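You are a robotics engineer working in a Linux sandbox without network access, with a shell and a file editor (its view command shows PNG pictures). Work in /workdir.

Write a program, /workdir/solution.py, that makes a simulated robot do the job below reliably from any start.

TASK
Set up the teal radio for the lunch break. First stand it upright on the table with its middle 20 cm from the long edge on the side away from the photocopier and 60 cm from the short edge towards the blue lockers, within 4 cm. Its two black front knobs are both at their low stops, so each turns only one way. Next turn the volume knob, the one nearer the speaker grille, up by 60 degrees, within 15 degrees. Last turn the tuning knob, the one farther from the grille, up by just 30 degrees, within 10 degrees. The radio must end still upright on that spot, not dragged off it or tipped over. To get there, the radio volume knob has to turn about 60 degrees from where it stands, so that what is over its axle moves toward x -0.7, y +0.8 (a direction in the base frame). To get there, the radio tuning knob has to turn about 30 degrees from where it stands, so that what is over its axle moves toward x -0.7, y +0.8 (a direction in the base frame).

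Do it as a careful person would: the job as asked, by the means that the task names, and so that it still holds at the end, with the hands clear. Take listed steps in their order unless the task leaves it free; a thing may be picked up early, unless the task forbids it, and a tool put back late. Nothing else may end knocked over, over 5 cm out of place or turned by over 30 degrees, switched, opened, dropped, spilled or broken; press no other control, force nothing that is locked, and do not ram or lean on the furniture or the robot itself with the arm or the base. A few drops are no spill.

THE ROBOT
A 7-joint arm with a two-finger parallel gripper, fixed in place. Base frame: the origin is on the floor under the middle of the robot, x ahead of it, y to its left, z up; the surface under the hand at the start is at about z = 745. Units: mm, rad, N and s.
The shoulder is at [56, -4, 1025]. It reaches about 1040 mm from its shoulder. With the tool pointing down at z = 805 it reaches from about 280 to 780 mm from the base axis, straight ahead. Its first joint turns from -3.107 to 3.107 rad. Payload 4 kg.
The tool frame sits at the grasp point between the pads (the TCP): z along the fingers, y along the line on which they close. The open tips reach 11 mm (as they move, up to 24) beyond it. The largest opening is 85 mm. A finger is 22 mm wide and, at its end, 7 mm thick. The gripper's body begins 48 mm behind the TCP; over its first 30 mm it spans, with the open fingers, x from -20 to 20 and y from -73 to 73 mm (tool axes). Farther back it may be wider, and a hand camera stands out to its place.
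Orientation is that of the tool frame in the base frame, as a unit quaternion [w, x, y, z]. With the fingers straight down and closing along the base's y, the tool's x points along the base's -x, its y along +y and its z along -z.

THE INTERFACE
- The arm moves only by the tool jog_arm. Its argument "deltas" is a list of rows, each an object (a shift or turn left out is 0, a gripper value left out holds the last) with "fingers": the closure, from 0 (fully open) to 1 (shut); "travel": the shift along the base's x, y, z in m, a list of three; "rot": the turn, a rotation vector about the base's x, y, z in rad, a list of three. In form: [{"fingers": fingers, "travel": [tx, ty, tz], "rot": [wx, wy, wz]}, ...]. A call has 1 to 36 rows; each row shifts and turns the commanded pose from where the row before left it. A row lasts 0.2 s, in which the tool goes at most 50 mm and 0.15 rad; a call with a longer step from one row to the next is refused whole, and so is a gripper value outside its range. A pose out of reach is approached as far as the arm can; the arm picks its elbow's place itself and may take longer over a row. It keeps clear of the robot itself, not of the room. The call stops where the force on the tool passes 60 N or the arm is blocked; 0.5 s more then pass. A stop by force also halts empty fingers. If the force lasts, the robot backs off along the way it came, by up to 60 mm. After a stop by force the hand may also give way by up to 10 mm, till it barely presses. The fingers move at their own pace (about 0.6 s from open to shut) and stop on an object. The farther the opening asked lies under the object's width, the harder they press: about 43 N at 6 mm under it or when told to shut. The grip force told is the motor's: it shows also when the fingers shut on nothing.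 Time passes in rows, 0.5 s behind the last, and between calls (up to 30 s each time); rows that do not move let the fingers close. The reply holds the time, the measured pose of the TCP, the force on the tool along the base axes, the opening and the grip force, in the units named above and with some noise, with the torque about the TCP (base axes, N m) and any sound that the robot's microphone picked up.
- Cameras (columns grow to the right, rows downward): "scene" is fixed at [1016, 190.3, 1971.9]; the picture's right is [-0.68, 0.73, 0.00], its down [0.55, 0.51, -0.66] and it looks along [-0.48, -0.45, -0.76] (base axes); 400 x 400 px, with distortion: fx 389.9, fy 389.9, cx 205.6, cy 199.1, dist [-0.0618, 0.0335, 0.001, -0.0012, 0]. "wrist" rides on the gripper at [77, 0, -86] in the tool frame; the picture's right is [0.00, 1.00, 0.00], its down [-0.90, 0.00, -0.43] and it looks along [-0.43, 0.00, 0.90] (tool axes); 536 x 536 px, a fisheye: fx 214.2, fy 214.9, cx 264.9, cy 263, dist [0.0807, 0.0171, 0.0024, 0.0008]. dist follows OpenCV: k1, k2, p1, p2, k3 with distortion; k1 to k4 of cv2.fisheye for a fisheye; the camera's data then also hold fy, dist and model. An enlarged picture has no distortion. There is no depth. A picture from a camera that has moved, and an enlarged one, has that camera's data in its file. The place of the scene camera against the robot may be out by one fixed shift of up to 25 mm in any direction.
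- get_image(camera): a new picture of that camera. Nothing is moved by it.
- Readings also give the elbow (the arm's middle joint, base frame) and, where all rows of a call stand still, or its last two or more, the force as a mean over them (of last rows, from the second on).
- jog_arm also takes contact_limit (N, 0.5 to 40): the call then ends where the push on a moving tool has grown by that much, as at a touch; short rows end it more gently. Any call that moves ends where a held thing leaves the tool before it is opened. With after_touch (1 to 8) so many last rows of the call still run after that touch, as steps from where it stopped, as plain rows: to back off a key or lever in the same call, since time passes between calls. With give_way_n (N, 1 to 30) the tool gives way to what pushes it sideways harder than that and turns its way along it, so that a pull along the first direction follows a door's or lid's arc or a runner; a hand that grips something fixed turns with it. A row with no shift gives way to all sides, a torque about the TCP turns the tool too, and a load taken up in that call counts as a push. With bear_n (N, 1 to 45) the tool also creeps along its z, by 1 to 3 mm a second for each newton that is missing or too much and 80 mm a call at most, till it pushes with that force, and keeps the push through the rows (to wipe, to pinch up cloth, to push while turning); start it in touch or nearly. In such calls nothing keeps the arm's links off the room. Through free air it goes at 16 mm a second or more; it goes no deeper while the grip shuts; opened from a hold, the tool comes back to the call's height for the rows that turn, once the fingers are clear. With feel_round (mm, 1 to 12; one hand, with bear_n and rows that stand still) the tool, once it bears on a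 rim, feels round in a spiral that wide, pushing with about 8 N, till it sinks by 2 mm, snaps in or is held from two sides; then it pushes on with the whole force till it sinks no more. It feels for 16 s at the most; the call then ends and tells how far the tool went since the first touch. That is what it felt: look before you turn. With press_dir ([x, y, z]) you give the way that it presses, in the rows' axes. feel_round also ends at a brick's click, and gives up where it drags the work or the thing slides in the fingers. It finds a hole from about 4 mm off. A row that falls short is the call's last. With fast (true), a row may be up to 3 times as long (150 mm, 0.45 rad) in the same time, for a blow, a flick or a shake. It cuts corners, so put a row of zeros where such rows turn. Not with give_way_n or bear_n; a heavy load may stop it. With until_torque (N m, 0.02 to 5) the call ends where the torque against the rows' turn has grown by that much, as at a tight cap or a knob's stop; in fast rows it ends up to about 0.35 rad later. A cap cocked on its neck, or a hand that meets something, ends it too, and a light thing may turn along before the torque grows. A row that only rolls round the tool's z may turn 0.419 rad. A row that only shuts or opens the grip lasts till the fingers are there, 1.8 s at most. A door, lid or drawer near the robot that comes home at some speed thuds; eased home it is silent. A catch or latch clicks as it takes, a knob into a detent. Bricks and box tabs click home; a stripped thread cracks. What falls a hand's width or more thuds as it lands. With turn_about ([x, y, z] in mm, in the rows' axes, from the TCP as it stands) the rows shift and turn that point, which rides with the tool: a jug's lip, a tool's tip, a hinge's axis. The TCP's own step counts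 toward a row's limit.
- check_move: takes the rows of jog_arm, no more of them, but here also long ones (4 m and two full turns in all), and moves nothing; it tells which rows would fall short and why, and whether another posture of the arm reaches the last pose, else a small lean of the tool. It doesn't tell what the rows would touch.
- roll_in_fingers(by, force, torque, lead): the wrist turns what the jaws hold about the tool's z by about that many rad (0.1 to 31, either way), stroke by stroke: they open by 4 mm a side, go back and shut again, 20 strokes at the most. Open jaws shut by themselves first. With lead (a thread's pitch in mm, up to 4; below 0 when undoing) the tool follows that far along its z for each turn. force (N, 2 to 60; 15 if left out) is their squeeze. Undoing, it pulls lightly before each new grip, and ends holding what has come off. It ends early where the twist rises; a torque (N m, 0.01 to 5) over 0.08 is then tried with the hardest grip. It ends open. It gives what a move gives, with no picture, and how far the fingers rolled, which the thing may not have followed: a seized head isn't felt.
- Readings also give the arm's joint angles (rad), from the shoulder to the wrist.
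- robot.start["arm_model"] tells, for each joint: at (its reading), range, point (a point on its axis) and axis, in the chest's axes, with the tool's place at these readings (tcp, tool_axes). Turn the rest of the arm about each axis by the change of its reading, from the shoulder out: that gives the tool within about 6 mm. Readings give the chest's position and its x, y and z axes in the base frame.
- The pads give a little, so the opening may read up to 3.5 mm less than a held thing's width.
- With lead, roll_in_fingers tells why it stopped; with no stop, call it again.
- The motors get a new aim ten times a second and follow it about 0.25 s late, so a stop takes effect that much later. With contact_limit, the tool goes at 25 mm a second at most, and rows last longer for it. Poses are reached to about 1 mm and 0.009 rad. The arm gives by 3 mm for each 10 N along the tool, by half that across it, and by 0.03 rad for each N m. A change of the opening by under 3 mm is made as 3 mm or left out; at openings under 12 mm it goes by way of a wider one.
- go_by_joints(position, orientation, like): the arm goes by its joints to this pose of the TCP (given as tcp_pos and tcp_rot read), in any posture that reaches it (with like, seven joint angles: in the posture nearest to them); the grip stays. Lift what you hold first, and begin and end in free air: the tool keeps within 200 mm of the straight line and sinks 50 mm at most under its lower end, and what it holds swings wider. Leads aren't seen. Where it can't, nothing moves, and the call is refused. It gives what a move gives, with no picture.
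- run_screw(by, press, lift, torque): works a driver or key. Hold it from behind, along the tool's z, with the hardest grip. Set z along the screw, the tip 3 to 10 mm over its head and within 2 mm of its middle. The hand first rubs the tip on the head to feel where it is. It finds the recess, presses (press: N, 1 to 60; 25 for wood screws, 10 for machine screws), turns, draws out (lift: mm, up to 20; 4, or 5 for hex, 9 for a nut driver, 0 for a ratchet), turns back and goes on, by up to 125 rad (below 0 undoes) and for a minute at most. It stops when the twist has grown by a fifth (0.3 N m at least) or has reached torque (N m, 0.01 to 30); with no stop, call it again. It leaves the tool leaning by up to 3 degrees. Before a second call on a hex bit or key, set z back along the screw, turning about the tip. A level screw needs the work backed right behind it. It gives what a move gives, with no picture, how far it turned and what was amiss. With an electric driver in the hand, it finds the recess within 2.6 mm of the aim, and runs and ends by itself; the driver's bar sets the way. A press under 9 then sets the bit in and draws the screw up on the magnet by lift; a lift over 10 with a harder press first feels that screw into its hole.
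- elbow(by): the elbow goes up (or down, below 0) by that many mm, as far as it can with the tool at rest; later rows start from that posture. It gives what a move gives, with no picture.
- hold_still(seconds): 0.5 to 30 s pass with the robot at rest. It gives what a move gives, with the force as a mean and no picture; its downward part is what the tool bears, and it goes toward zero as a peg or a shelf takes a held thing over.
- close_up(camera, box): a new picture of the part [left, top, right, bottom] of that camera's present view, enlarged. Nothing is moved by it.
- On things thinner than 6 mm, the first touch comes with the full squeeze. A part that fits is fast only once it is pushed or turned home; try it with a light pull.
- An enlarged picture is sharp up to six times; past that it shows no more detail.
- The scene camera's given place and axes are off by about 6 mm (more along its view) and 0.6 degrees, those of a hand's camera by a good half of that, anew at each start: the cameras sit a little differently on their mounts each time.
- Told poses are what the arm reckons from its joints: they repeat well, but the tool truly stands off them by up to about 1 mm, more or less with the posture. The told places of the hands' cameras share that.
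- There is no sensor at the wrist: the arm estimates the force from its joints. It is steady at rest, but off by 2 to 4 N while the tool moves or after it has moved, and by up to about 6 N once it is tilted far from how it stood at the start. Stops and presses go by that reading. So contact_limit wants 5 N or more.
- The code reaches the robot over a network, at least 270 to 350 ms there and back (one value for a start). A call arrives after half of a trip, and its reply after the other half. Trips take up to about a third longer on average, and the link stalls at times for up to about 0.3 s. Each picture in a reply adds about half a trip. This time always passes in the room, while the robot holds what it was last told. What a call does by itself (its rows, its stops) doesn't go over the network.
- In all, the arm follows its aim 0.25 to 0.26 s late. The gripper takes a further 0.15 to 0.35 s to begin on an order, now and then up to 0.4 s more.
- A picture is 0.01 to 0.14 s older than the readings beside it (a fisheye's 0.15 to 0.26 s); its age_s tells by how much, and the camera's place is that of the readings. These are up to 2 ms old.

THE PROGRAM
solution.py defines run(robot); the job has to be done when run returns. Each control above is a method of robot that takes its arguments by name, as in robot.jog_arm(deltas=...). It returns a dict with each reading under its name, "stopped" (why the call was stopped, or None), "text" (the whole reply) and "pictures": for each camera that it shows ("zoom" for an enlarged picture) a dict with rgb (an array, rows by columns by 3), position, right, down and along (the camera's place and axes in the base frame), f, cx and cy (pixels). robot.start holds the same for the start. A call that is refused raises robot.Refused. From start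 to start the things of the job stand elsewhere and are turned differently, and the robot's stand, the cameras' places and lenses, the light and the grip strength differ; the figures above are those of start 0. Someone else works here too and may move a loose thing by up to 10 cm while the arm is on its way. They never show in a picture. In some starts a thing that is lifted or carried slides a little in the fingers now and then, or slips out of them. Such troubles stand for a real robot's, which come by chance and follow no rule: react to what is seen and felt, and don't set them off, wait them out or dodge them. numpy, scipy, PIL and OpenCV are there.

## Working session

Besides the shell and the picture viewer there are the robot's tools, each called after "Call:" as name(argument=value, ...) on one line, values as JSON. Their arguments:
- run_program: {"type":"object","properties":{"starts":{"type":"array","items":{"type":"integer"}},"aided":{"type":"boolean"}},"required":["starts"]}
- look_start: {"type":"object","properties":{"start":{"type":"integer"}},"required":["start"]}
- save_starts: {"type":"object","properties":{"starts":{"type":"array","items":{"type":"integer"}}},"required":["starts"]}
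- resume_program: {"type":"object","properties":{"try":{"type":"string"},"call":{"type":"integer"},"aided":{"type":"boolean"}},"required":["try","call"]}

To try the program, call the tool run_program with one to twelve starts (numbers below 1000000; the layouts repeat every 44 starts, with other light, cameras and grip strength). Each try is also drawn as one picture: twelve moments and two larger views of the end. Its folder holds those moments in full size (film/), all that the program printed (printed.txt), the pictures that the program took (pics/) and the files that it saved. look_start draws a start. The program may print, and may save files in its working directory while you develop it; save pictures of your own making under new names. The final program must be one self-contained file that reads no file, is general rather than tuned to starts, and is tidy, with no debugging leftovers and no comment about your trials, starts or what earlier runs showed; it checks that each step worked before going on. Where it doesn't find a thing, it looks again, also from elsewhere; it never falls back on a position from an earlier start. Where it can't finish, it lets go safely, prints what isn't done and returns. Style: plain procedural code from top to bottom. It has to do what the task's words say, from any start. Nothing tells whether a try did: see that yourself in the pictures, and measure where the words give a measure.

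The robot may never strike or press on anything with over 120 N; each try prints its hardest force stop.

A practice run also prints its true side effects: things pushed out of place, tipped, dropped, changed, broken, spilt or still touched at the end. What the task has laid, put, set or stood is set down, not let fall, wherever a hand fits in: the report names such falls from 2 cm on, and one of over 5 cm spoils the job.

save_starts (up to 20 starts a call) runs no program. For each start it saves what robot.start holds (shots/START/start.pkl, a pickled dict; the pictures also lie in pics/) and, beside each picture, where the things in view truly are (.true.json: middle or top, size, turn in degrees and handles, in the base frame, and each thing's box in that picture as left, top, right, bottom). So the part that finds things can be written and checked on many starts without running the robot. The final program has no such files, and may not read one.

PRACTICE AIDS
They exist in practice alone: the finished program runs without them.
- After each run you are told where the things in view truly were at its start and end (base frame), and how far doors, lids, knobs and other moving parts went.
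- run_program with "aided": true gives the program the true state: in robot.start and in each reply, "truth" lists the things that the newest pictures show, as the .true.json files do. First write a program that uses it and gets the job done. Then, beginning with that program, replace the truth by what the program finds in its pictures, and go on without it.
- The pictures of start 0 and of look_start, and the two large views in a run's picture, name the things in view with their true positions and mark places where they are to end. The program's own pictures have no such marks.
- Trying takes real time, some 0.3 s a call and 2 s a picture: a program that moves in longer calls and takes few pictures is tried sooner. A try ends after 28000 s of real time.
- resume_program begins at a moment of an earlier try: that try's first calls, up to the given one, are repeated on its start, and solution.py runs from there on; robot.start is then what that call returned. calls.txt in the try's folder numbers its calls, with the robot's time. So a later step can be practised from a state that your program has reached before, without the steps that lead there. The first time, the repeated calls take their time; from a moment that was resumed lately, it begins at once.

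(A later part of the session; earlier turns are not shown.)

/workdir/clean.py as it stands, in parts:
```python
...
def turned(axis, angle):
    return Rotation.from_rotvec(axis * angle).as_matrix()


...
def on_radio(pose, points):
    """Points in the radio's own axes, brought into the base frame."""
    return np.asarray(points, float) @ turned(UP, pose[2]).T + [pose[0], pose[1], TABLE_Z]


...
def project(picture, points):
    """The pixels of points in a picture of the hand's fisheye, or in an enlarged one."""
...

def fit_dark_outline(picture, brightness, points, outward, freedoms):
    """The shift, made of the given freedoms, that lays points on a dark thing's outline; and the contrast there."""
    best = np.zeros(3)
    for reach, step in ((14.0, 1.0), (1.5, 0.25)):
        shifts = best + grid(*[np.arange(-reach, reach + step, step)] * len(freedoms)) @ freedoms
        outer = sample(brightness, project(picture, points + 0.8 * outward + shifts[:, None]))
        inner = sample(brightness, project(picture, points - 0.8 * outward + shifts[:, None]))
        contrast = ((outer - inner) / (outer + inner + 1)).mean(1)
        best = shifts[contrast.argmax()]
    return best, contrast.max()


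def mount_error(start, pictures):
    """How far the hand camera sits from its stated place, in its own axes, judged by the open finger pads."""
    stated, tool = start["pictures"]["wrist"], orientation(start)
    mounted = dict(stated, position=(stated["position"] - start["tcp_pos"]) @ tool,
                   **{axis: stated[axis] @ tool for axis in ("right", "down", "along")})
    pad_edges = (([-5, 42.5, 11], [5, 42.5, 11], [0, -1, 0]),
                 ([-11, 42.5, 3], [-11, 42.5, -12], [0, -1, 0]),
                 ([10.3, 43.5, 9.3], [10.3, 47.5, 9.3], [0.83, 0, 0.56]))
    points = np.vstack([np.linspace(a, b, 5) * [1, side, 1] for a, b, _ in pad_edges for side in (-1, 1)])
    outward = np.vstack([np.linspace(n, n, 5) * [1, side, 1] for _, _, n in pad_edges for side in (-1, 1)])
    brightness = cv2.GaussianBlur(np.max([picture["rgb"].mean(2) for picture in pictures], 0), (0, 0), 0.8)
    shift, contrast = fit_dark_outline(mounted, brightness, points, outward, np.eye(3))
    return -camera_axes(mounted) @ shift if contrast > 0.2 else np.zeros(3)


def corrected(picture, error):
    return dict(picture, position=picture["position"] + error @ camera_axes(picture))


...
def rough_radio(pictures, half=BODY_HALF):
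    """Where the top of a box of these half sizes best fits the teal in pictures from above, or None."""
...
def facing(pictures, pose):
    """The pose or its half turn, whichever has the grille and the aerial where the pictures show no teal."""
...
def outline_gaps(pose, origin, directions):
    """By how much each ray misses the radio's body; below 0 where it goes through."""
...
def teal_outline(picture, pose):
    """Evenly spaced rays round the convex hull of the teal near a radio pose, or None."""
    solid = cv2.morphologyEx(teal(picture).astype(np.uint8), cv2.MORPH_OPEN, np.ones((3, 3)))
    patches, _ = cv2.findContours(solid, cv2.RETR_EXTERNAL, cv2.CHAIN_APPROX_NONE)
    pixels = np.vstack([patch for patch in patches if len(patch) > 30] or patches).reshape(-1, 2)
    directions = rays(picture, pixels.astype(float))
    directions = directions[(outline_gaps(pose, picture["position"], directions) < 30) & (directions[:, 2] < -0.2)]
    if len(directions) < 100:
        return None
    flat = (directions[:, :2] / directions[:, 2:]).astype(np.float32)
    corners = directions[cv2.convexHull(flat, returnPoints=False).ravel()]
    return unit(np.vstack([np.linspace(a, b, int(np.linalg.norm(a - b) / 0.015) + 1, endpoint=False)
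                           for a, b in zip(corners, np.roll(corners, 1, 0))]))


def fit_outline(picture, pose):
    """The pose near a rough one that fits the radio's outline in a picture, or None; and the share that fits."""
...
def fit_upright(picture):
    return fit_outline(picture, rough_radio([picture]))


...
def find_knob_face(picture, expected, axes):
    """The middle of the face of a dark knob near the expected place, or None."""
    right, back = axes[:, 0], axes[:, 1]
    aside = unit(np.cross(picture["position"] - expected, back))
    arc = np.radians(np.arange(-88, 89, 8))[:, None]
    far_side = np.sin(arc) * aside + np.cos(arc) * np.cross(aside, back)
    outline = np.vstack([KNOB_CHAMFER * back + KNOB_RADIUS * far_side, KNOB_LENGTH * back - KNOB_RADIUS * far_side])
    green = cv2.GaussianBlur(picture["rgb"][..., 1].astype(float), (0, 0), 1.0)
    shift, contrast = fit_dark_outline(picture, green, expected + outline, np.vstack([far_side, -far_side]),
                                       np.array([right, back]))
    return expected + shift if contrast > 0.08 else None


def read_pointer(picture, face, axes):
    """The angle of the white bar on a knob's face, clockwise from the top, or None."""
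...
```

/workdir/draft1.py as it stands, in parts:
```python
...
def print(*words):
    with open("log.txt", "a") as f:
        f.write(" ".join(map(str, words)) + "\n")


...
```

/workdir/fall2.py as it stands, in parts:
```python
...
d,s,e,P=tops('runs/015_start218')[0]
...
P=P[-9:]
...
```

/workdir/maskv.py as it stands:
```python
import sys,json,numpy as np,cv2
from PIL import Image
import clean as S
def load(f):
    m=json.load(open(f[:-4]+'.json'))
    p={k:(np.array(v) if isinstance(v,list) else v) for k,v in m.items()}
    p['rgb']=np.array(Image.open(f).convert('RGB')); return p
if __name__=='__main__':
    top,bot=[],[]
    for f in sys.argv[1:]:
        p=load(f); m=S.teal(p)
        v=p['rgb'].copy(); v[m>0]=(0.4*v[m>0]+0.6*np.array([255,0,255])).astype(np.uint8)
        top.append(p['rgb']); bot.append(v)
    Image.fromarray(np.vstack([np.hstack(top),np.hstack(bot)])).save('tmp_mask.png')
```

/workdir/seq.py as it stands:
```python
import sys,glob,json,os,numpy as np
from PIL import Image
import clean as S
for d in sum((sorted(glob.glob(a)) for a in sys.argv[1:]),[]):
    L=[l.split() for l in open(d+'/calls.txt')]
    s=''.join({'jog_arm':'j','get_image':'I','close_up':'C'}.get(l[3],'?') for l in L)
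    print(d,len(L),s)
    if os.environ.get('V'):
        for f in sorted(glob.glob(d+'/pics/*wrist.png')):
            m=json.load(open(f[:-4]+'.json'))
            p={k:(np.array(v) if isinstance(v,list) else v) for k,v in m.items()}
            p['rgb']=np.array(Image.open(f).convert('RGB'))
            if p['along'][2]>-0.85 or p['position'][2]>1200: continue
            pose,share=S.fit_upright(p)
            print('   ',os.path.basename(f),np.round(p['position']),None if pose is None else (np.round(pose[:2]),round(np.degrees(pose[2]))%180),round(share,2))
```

```bash
cd /workdir; cat > chk236.py <<'EOF'
import sys,glob,pickle,os,numpy as np
from PIL import Image
import clean as S
from maskv import load
d=sys.argv[1]; n=d.split('start')[1]
start=pickle.load(open(f'shots/{n}/start.pkl','rb'))
fs=sorted(glob.glob(d+'/pics/*wrist.png'))
err=S.mount_error(start,[load(f) for f in fs[1:4]]); print('mount',err)
radio=None
for f in fs[4:]:
    p=S.corrected(load(f),err)
    if p['along'][2]>-0.85: continue
    pose,share=S.fit_upright(p); pose=S.facing([p],pose)
    print(os.path.basename(f),np.round(pose[:2],1),round(np.degrees(pose[2]),1),round(share,2))
    radio=pose
ims=[]
for f in sorted(glob.glob(d+'/pics/*zoom.png')):
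    p=S.corrected(load(f),err); axes=S.turned(S.UP,radio[2])
    along=min((52.,99.),key=lambda a:np.linalg.norm(S.project(p,S.on_radio(radio,[a,S.KNOB_FACE_Y,S.KNOB_Z]))-p['rgb'].shape[0]/2))
    face=S.find_knob_face(p,S.on_radio(radio,[along,S.KNOB_FACE_Y,S.KNOB_Z]),axes)
    a=None if face is None else S.read_pointer(p,face,axes)
    print(os.path.basename(f),along,None if face is None else np.round(face,1),None if a is None else round(np.degrees(a),1))
    ims.append(np.array(Image.fromarray(p['rgb']).resize((300,300))))
while len(ims)%5: ims.append(ims[0]*0)
Image.fromarray(np.vstack([np.hstack(ims[i:i+5]) for i in range(0,len(ims),5)])).save('tmp_a.png')
EOF
python chk236.py runs/027_start236; sed -n 24,52p runs/027_start236/calls.txt | tr '\n' ';'
```

```text
mount [-1.51287168  1.9839723  16.17530948]
010_wrist.png [ 340.  -374.8] -40.3 0.94
012_wrist.png [ 339.6 -375.3] -40.3 0.96
016_wrist.png [ 340.7 -376.4] -40.2 0.92
028_wrist.png [ 148.6 -402.7] -89.5 0.92
031_wrist.png [ 147.2 -403.3] -89.4 0.83
085_wrist.png [ 147.2 -402.6] -89.8 0.92
034_zoom.png 52.0 [  85.2 -455.8  801. ] 0.3
038_zoom.png 52.0 [  86.6 -454.8  801. ] -0.2
048_zoom.png 52.0 [  84.2 -456.1  801. ] 52.4
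051_zoom.png 52.0 [  85.7 -455.6  801. ] 52.3
061_zoom.png 52.0 [  84.4 -456.1  801. ] 60.9
064_zoom.png 99.0 [  84.8 -501.6  801. ] -0.2
068_zoom.png 99.0 [  85.8 -502.3  801. ] -0.5
078_zoom.png 52.0 [  83.4 -455.6  801. ] 60.5
081_zoom.png 99.0 [  83.8 -501.3  801. ] 29.1
24 41.2 s jog_arm;25 41.5 s get_image;26 45.0 s jog_arm;27 45.4 s get_image;28 45.8 s close_up;29 47.6 s jog_arm;30 47.9 s get_image;31 48.4 s close_up;32 51.1 s jog_arm;33 52.5 s jog_arm;34 56.1 s jog_arm;35 57.6 s jog_arm;36 59.2 s jog_arm;37 61.1 s jog_arm;38 61.4 s get_image;39 61.9 s close_up;40 63.7 s jog_arm;41 64.0 s get_image;42 64.5 s close_up;43 67.1 s jog_arm;44 68.7 s jog_arm;45 69.9 s jog_arm;46 71.3 s jog_arm;47 72.9 s jog_arm;48 74.3 s jog_arm;49 74.7 s get_image;50 75.1 s close_up;51 76.3 s jog_arm;52 76.6 s get_image;
```

Call:
save_starts(starts=[200,201,202,203,204,205,206,207,208,209,210,211,212,213,214,215,216,217,218,219])

```text
shots/200: start.pkl, pics/000_scene.true.json, pics/000_wrist.true.json
shots/201: start.pkl, pics/000_scene.true.json, pics/000_wrist.true.json
shots/202: start.pkl, pics/000_scene.true.json, pics/000_wrist.true.json
shots/203: start.pkl, pics/000_scene.true.json, pics/000_wrist.true.json
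shots/204: start.pkl, pics/000_scene.true.json, pics/000_wrist.true.json
shots/205: start.pkl, pics/000_scene.true.json, pics/000_wrist.true.json
shots/206: start.pkl, pics/000_scene.true.json, pics/000_wrist.true.json
shots/207: start.pkl, pics/000_scene.true.json, pics/000_wrist.true.json
shots/208: start.pkl, pics/000_scene.true.json, pics/000_wrist.true.json
shots/209: start.pkl, pics/000_scene.true.json, pics/000_wrist.true.json
shots/210: start.pkl, pics/000_scene.true.json, pics/000_wrist.true.json
shots/211: start.pkl, pics/000_scene.true.json, pics/000_wrist.true.json
shots/212: start.pkl, pics/000_scene.true.json, pics/000_wrist.true.json
shots/213: start.pkl, pics/000_scene.true.json, pics/000_wrist.true.json
shots/214: start.pkl, pics/000_scene.true.json, pics/000_wrist.true.json
shots/215: start.pkl, pics/000_scene.true.json, pics/000_wrist.true.json
shots/216: start.pkl, pics/000_scene.true.json, pics/000_wrist.true.json
shots/217: start.pkl, pics/000_scene.true.json, pics/000_wrist.true.json
shots/218: start.pkl, pics/000_scene.true.json, pics/000_wrist.true.json
shots/219: start.pkl, pics/000_scene.true.json, pics/000_wrist.true.json
```

Call:
save_starts(starts=[220,221,222,223,224,225,226,227,228,229,230,231,232,233,234,235,237,238,239,240])

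```text
shots/220: start.pkl, pics/000_scene.true.json, pics/000_wrist.true.json
shots/221: start.pkl, pics/000_scene.true.json, pics/000_wrist.true.json
shots/222: start.pkl, pics/000_scene.true.json, pics/000_wrist.true.json
shots/223: start.pkl, pics/000_scene.true.json, pics/000_wrist.true.json
shots/224: start.pkl, pics/000_scene.true.json, pics/000_wrist.true.json
shots/225: start.pkl, pics/000_scene.true.json, pics/000_wrist.true.json
shots/226: start.pkl, pics/000_scene.true.json, pics/000_wrist.true.json
shots/227: start.pkl, pics/000_scene.true.json, pics/000_wrist.true.json
shots/228: start.pkl, pics/000_scene.true.json, pics/000_wrist.true.json
shots/229: start.pkl, pics/000_scene.true.json, pics/000_wrist.true.json
shots/230: start.pkl, pics/000_scene.true.json, pics/000_wrist.true.json
shots/231: start.pkl, pics/000_scene.true.json, pics/000_wrist.true.json
shots/232: start.pkl, pics/000_scene.true.json, pics/000_wrist.true.json
shots/233: start.pkl, pics/000_scene.true.json, pics/000_wrist.true.json
shots/234: start.pkl, pics/000_scene.true.json, pics/000_wrist.true.json
shots/235: start.pkl, pics/000_scene.true.json, pics/000_wrist.true.json
shots/237: start.pkl, pics/000_scene.true.json, pics/000_wrist.true.json
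shots/238: start.pkl, pics/000_scene.true.json, pics/000_wrist.true.json
shots/239: start.pkl, pics/000_scene.true.json, pics/000_wrist.true.json
shots/240: start.pkl, pics/000_scene.true.json, pics/000_wrist.true.json
```

Call:
save_starts(starts=[241,242,243,244,245,246,100,101,102,103,104,105,106,107,108,109,110,111])

```text
shots/241: start.pkl, pics/000_scene.true.json, pics/000_wrist.true.json
shots/242: start.pkl, pics/000_scene.true.json, pics/000_wrist.true.json
shots/243: start.pkl, pics/000_scene.true.json, pics/000_wrist.true.json
shots/244: start.pkl, pics/000_scene.true.json, pics/000_wrist.true.json
shots/245: start.pkl, pics/000_scene.true.json, pics/000_wrist.true.json
shots/246: start.pkl, pics/000_scene.true.json, pics/000_wrist.true.json
shots/100: start.pkl, pics/000_scene.true.json, pics/000_wrist.true.json
shots/101: start.pkl, pics/000_scene.true.json, pics/000_wrist.true.json
shots/102: start.pkl, pics/000_scene.true.json, pics/000_wrist.true.json
shots/103: start.pkl, pics/000_scene.true.json, pics/000_wrist.true.json
shots/104: start.pkl, pics/000_scene.true.json, pics/000_wrist.true.json
shots/105: start.pkl, pics/000_scene.true.json, pics/000_wrist.true.json
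shots/106: start.pkl, pics/000_scene.true.json, pics/000_wrist.true.json
shots/107: start.pkl, pics/000_scene.true.json, pics/000_wrist.true.json
shots/108: start.pkl, pics/000_scene.true.json, pics/000_wrist.true.json
shots/109: start.pkl, pics/000_scene.true.json, pics/000_wrist.true.json
shots/110: start.pkl, pics/000_scene.true.json, pics/000_wrist.true.json
shots/111: start.pkl, pics/000_scene.true.json, pics/000_wrist.true.json
```

```bash
cd /workdir; cat > mnt.py <<'EOF'
import sys,glob,pickle,os,time,re,numpy as np,cv2,importlib
from maskv import load
from multiprocessing import Pool
S=importlib.import_module(sys.argv[1])
def one(n):
    ds=[d for d in sorted(glob.glob(f'runs/*_start{n}')) if len(glob.glob(d+'/pics/*wrist.png'))>8]
    if not ds: return None
    d=ds[0]
    start=pickle.load(open(f'shots/{n}/start.pkl','rb'))
    fs=sorted(glob.glob(d+'/pics/*wrist.png'))
    got={}
    orig=S.fit_dark_outline
    def spy(*a,**k):
        r=orig(*a,**k); got['r']=r; return r
    S.fit_dark_outline=spy
    t=time.process_time()
    err=S.mount_error(start,[load(f) for f in fs[1:4]])
    t=time.process_time()-t
    S.fit_dark_outline=orig
    pose,share=S.fit_upright(S.corrected(load(fs[4]),err))
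    return n,np.round(got['r'][0],2),round(got['r'][1],2),round(share,2),round(t,2)
if __name__=='__main__':
    with Pool(4) as P: R=[r for r in P.map(one,list(range(100,112))+list(range(200,247))) if r]
    for r in R: print(*r)
    A=np.array([r[1] for r in R]); print(A.mean(0),A.std(0),np.abs(A).max(0))
    pickle.dump(R,open(f'mnt_{sys.argv[1]}.pkl','wb'))
EOF
nproc; OMP_NUM_THREADS=1 python mnt.py clean
```

```text
2
100 [ 1.75 -0.75 -6.25] 0.39 1.0 0.36
101 [-0.25  0.   -2.5 ] 0.37 1.0 0.26
102 [ 2.75 -1.75 -6.5 ] 0.39 0.94 0.26
103 [ 4.   -1.5  -3.25] 0.42 1.0 0.25
104 [-4.  -1.5  5. ] 0.36 0.96 0.34
105 [ 0.5  -4.25  2.25] 0.39 1.0 0.26
106 [-4.  0.  7.] 0.38 1.0 0.27
107 [ 1.5   0.25 -4.75] 0.39 0.91 0.25
108 [ 4.75  0.75 -5.  ] 0.42 0.72 0.34
109 [ 2.25  2.25 -1.  ] 0.4 1.0 0.26
110 [ 1.5   1.25 -2.75] 0.36 0.92 0.25
111 [ 2.  -3.5  1. ] 0.4 1.0 0.25
200 [ 2.75 -1.75 -3.  ] 0.42 0.99 0.33
201 [ 0.5  -0.75 -3.25] 0.38 0.93 0.26
202 [-2.   -1.5   3.25] 0.42 1.0 0.26
203 [ 0.75 -3.   -1.5 ] 0.35 1.0 0.25
204 [  5.25   2.25 -10.  ] 0.38 1.0 0.26
205 [ 3. -4. -1.] 0.4 1.0 0.25
206 [ 0.    1.75 -0.5 ] 0.41 0.97 0.28
207 [ 1.   -1.25 -2.25] 0.4 0.71 0.26
208 [ 1.25 -1.   -5.  ] 0.41 1.0 0.26
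209 [-3.25  4.5   7.  ] 0.4 0.9 0.26
210 [ 1.25 -1.25  0.  ] 0.36 1.0 0.26
211 [-0.5  -3.25  4.25] 0.35 1.0 0.27
212 [ 2.75 -1.25  4.5 ] 0.33 0.9 0.27
213 [-0.25 -2.75 -1.25] 0.38 1.0 0.26
214 [-1.  -0.5  1.5] 0.39 1.0 0.27
215 [-0.75  2.5   6.25] 0.36 1.0 0.27
216 [1.25 0.   4.25] 0.39 0.94 0.27
217 [ 0.    0.5  -0.25] 0.38 1.0 0.27
218 [-3.25  0.5   1.25] 0.36 1.0 0.27
219 [-1.    1.25 -3.25] 0.37 1.0 0.26
220 [ 2.75 -3.   -3.25] 0.41 0.91 0.27
221 [-4.5  -1.75  4.75] 0.38 0.98 0.26
222 [ 3.    2.   -0.75] 0.37 1.0 0.29
223 [-1.75  2.5   5.  ] 0.34 1.0 0.26
224 [ 0.25 -6.25  1.25] 0.39 1.0 0.28
225 [ 0.5  -0.75 -3.5 ] 0.35 0.94 0.28
226 [ 6.75 -2.5  -2.75] 0.4 0.97 0.27
227 [-4.25  0.5   4.5 ] 0.36 1.0 0.26
228 [-3.5  1.   7. ] 0.37 1.0 0.3
229 [ 4.   -3.75  0.  ] 0.38 1.0 0.25
230 [-4.75 -0.25 -4.25] 0.36 0.95 0.25
231 [-0.5   0.25 -1.75] 0.44 1.0 0.27
232 [ 0.25  0.75 -7.75] 0.39 1.0 0.27
233 [ 0.5  -0.75  6.  ] 0.38 1.0 0.24
234 [-1.25 -1.25 -0.75] 0.4 0.96 0.3
235 [-1.75 -3.75  5.5 ] 0.38 0.95 0.26
236 [  8.75   1.5  -13.75] 0.44 0.94 0.25
237 [0.75 0.25 0.75] 0.39 1.0 0.28
238 [1.25 1.5  1.  ] 0.41 1.0 0.26
239 [1.5  2.   0.75] 0.41 0.92 0.25
240 [6. 1. 0.] 0.39 0.71 0.27
241 [ 1.   -4.5   3.25] 0.42 1.0 0.27
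242 [ 1.5  1.  -2.5] 0.4 1.0 0.26
243 [-1.5   1.75  3.5 ] 0.37 0.99 0.27
244 [ 2.75 -3.75  1.25] 0.38 1.0 0.26
245 [ 3.5  -0.25  2.  ] 0.39 1.0 0.26
246 [-5.5  -3.75  2.5 ] 0.37 1.0 0.27
[ 0.61440678 -0.6440678  -0.13135593] [2.88564611 2.16001971 4.29188136] [ 8.75  6.25 13.75]
```

```bash
cd /workdir; cat > fitv.py <<'EOF'
import sys,glob,pickle,numpy as np,cv2
from PIL import Image
import clean as S
from maskv import load
out=[]
for n in sys.argv[1:]:
    d=[d for d in sorted(glob.glob(f'runs/*_start{n}')) if len(glob.glob(d+'/pics/*wrist.png'))>8][0]
    start=pickle.load(open(f'shots/{n}/start.pkl','rb'))
    fs=sorted(glob.glob(d+'/pics/*wrist.png'))
    err=S.mount_error(start,[load(f) for f in fs[1:4]])
    p=S.corrected(load(fs[4]),err)
    r=S.rough_radio([p]); dirs=S.teal_outline(p,r); pose,share=S.fit_outline(p,r)
    g=S.outline_gaps(pose,p['position'],dirs)
    px=S.project(p,p['position']+300*dirs)
    v=p['rgb'].copy()
    for (u,w),gg in zip(px,g): cv2.circle(v,(int(round(u)),int(round(w))),1,(255,255,0) if abs(gg)<3 else ((255,0,0) if gg>0 else (255,0,255)),-1)
    print(n,pose,share,np.percentile(g,[0,10,50,90,100]).round(1))
    out.append(v)
Image.fromarray(np.hstack(out)).save('tmp_a.png')
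EOF
python fitv.py 108 207 240
```

```text
108 [ 1.95322990e+02 -5.82903613e+02 -5.36776048e-03] 0.7209302325581395 [-1.6  0.   0.8 14.9 19.5]
207 [ 437.82702242 -431.07144154    1.61894077] 0.7109826589595376 [-1.  -0.2  0.9 21.3 29.6]
240 [ 1.93994825e+02 -5.82154694e+02 -1.24010139e-02] 0.7125748502994012 [-5.8 -0.4  0.6 14.6 20.1]
```

View /workdir/tmp_a.png

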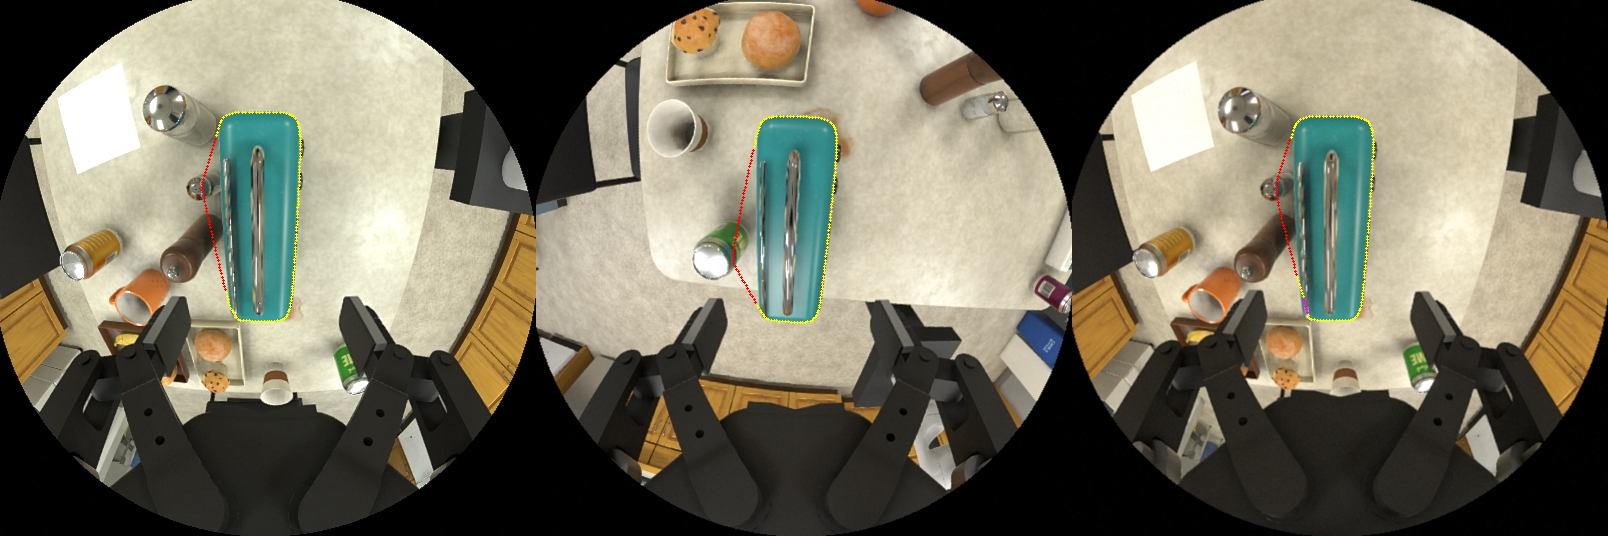

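```bash
cd /workdir; cat > patchtest.py <<'EOF'
import sys,glob,pickle,numpy as np,cv2,types
from maskv import load
from multiprocessing import Pool
src=open('clean.py').read()
V={}
for t in (30,60,100):
    m=types.ModuleType('v'); exec(src.replace('len(patch) > 30',f'len(patch) > {t}'),m.__dict__); V[t]=m
S=V[30]
def one(n):
    ds=[d for d in sorted(glob.glob(f'runs/*_start{n}')) if len(glob.glob(d+'/pics/*wrist.png'))>8]
    d=ds[0]
    start=pickle.load(open(f'shots/{n}/start.pkl','rb'))
    fs=sorted(glob.glob(d+'/pics/*wrist.png'))
    err=S.mount_error(start,[load(f) for f in fs[1:4]])
    R=[]
    for f in fs[4:]:
        p=S.corrected(load(f),err)
        if p['along'][2]>-0.85 or p['position'][2]>1200: continue
        r=S.rough_radio([p])
        R.append((f,p['position'][2],[V[t].fit_outline(p,r) for t in V]))
    return R
if __name__=='__main__':
    with Pool(2) as P: R=sum(P.map(one,list(range(100,112))+list(range(200,247))),[])
    pickle.dump(R,open('patch.pkl','wb'))
    R=[r for r in R if all(x[0] is not None for x in r[2])]
    print(len(R))
    sh=np.array([[x[1] for x in r[2]] for r in R])
    print(np.percentile(sh,[0,1,2,5,10,25,50],axis=0).round(2))
    for r in R:
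        s=[round(x[1],2) for x in r[2]]; dd=[round(float(np.hypot(*(x[0]-r[2][0][0])[:2])),1) for x in r[2]]
        if min(s)<0.72 or max(dd)>2: print(r[0],round(r[1]),*s,dd)
EOF
OMP_NUM_THREADS=1 python patchtest.py
```

```text
397
[[0.2  0.2  0.2 ]
 [0.43 0.43 0.43]
 [0.65 0.77 0.77]
 [0.77 0.81 0.81]
 [0.83 0.84 0.84]
 [0.92 0.92 0.91]
 [0.97 0.96 0.96]]
runs/010_start108/pics/016_wrist.png 1014 0.65 0.98 0.99 [0.0, 0.2, 0.6]
runs/014_start207/pics/010_wrist.png 1124 0.71 1.0 0.94 [0.0, 0.1, 0.3]
runs/014_start207/pics/016_wrist.png 1024 0.71 0.95 0.95 [0.0, 0.5, 0.5]
runs/015_start216/pics/012_wrist.png 1071 0.76 0.94 0.94 [0.0, 3.3, 3.3]
runs/015_start216/pics/016_wrist.png 1031 0.62 0.95 0.93 [0.0, 2.9, 3.1]
runs/015_start218/pics/044_wrist.png 1126 0.43 0.43 0.43 [0.0, 0.0, 0.0]
runs/015_start218/pics/047_wrist.png 1126 0.21 0.21 0.21 [0.0, 0.0, 0.0]
runs/015_start218/pics/049_wrist.png 1127 0.46 0.46 0.46 [0.0, 0.0, 0.0]
runs/015_start218/pics/051_wrist.png 1127 0.41 0.41 0.41 [0.0, 0.0, 0.0]
runs/015_start218/pics/054_wrist.png 1127 0.2 0.2 0.2 [0.0, 0.0, 0.0]
runs/015_start218/pics/064_wrist.png 1126 0.21 0.21 0.21 [0.0, 0.0, 0.0]
runs/027_start240/pics/012_wrist.png 1124 0.71 0.93 0.93 [0.0, 0.1, 0.1]
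runs/027_start240/pics/018_wrist.png 1026 0.63 0.97 0.97 [0.0, 0.3, 0.3]
```

```bash
cd /workdir; cp clean.py clean_v2.py; python - <<'EOF'
s=open('clean.py').read()
def rep(a,b):
    global s
    assert s.count(a)==1,a
    s=s.replace(a,b)
rep('len(patch) > 30','len(patch) > 60')
rep('def fit_dark_outline(picture, brightness, points, outward, freedoms):','def fit_dark_outline(picture, brightness, points, outward, freedoms, farthest):')
rep('for reach, step in ((14.0, 1.0), (1.5, 0.25)):','for reach, step in ((farthest, 1.0), (1.5, 0.25)):')
rep('points, outward, np.eye(3))','points, outward, np.eye(3), 20.0)')
rep('np.array([right, back]))','np.array([right, back]), 14.0)')
rep('"""Evenly spaced rays round the convex hull of the teal near a radio pose, or None."""','"""Evenly spaced rays round the convex hull of the teal near a radio pose, without small reflections, or None."""')
open('clean.py','w').write(s)
EOF
cp mnt_clean.pkl mnt_old.pkl; OMP_NUM_THREADS=1 python mnt.py clean > /tmp/mnt.txt; python - <<'EOF'
import pickle,numpy as np
a=pickle.load(open('/workdir/mnt_old.pkl','rb')); b=pickle.load(open('/workdir/mnt_clean.pkl','rb'))
print('max change',max(np.abs(x[1]-y[1]).max() for x,y in zip(a,b)),'min share',min(y[3] for y in b),'time',max(y[4] for y in b))
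EOF
awk '{ if (length($0)>120) print FILENAME": "FNR }' clean.py; V=1 python seq.py runs/026_start233
```

```text
max change 0.0 min share 0.9 time 0.89
runs/026_start233 63 jjIjIjIjIjIjIjjIjjjjjjjjjjIjIjICjICjjjjjjICjICjICjjjjjjICjICjjI
    000_wrist.png [-137. -457. 1118.] (array([ 131., -416.]), 17) 0.1
    012_wrist.png [ 350. -295. 1126.] (array([ 301., -352.]), 48) 1.0
    015_wrist.png [ 250. -409. 1126.] (array([ 302., -354.]), 48) 0.97
    017_wrist.png [ 250. -411. 1067.] (array([ 302., -354.]), 48) 0.87
    021_wrist.png [ 250. -411. 1027.] (array([ 303., -353.]), 47) 0.7
    035_wrist.png [ 152. -533. 1125.] (array([ 155., -455.]), 90) 0.98
    038_wrist.png [  58. -518. 1126.] (array([ 155., -454.]), 90) 0.57
    079_wrist.png [ 155. -531. 1125.] (array([ 154., -457.]), 90) 0.98
```

```bash
cd /workdir; cat > moved.py <<'EOF'
import pickle,json,numpy as np,re
R=pickle.load(open('patch.pkl','rb'))
seen=set(); out=[]
for f,z,fits in R:
    n=re.search(r'start(\d+)',f).group(1)
    if n in seen: continue
    seen.add(n)
    T=None
    for cam in ('scene','wrist'):
        t=json.load(open(f'shots/{n}/pics/000_{cam}.true.json'))
        items=t if isinstance(t,list) else t.get('things',t)
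        if isinstance(items,dict): items=[dict(v,name=k) for k,v in items.items() if isinstance(v,dict)]
        for it in items:
            if it.get('name')=='radio': T=it
    if T is None: print(n,'no truth'); continue
    out.append((round(float(np.hypot(*(fits[1][0][:2]-np.array(T['middle'][:2])))),1),n))
print(sorted(out)[-6:],len(out))
EOF
python moved.py; cp clean.py solution.py
```

```text
Traceback (most recent call last):
  File "/workdir/moved.py", line 16, in <module>
    out.append((round(float(np.hypot(*(fits[1][0][:2]-np.array(T['middle'][:2])))),1),n))
                                                               ~^^^^^^^^^^
KeyError: 'middle'
```

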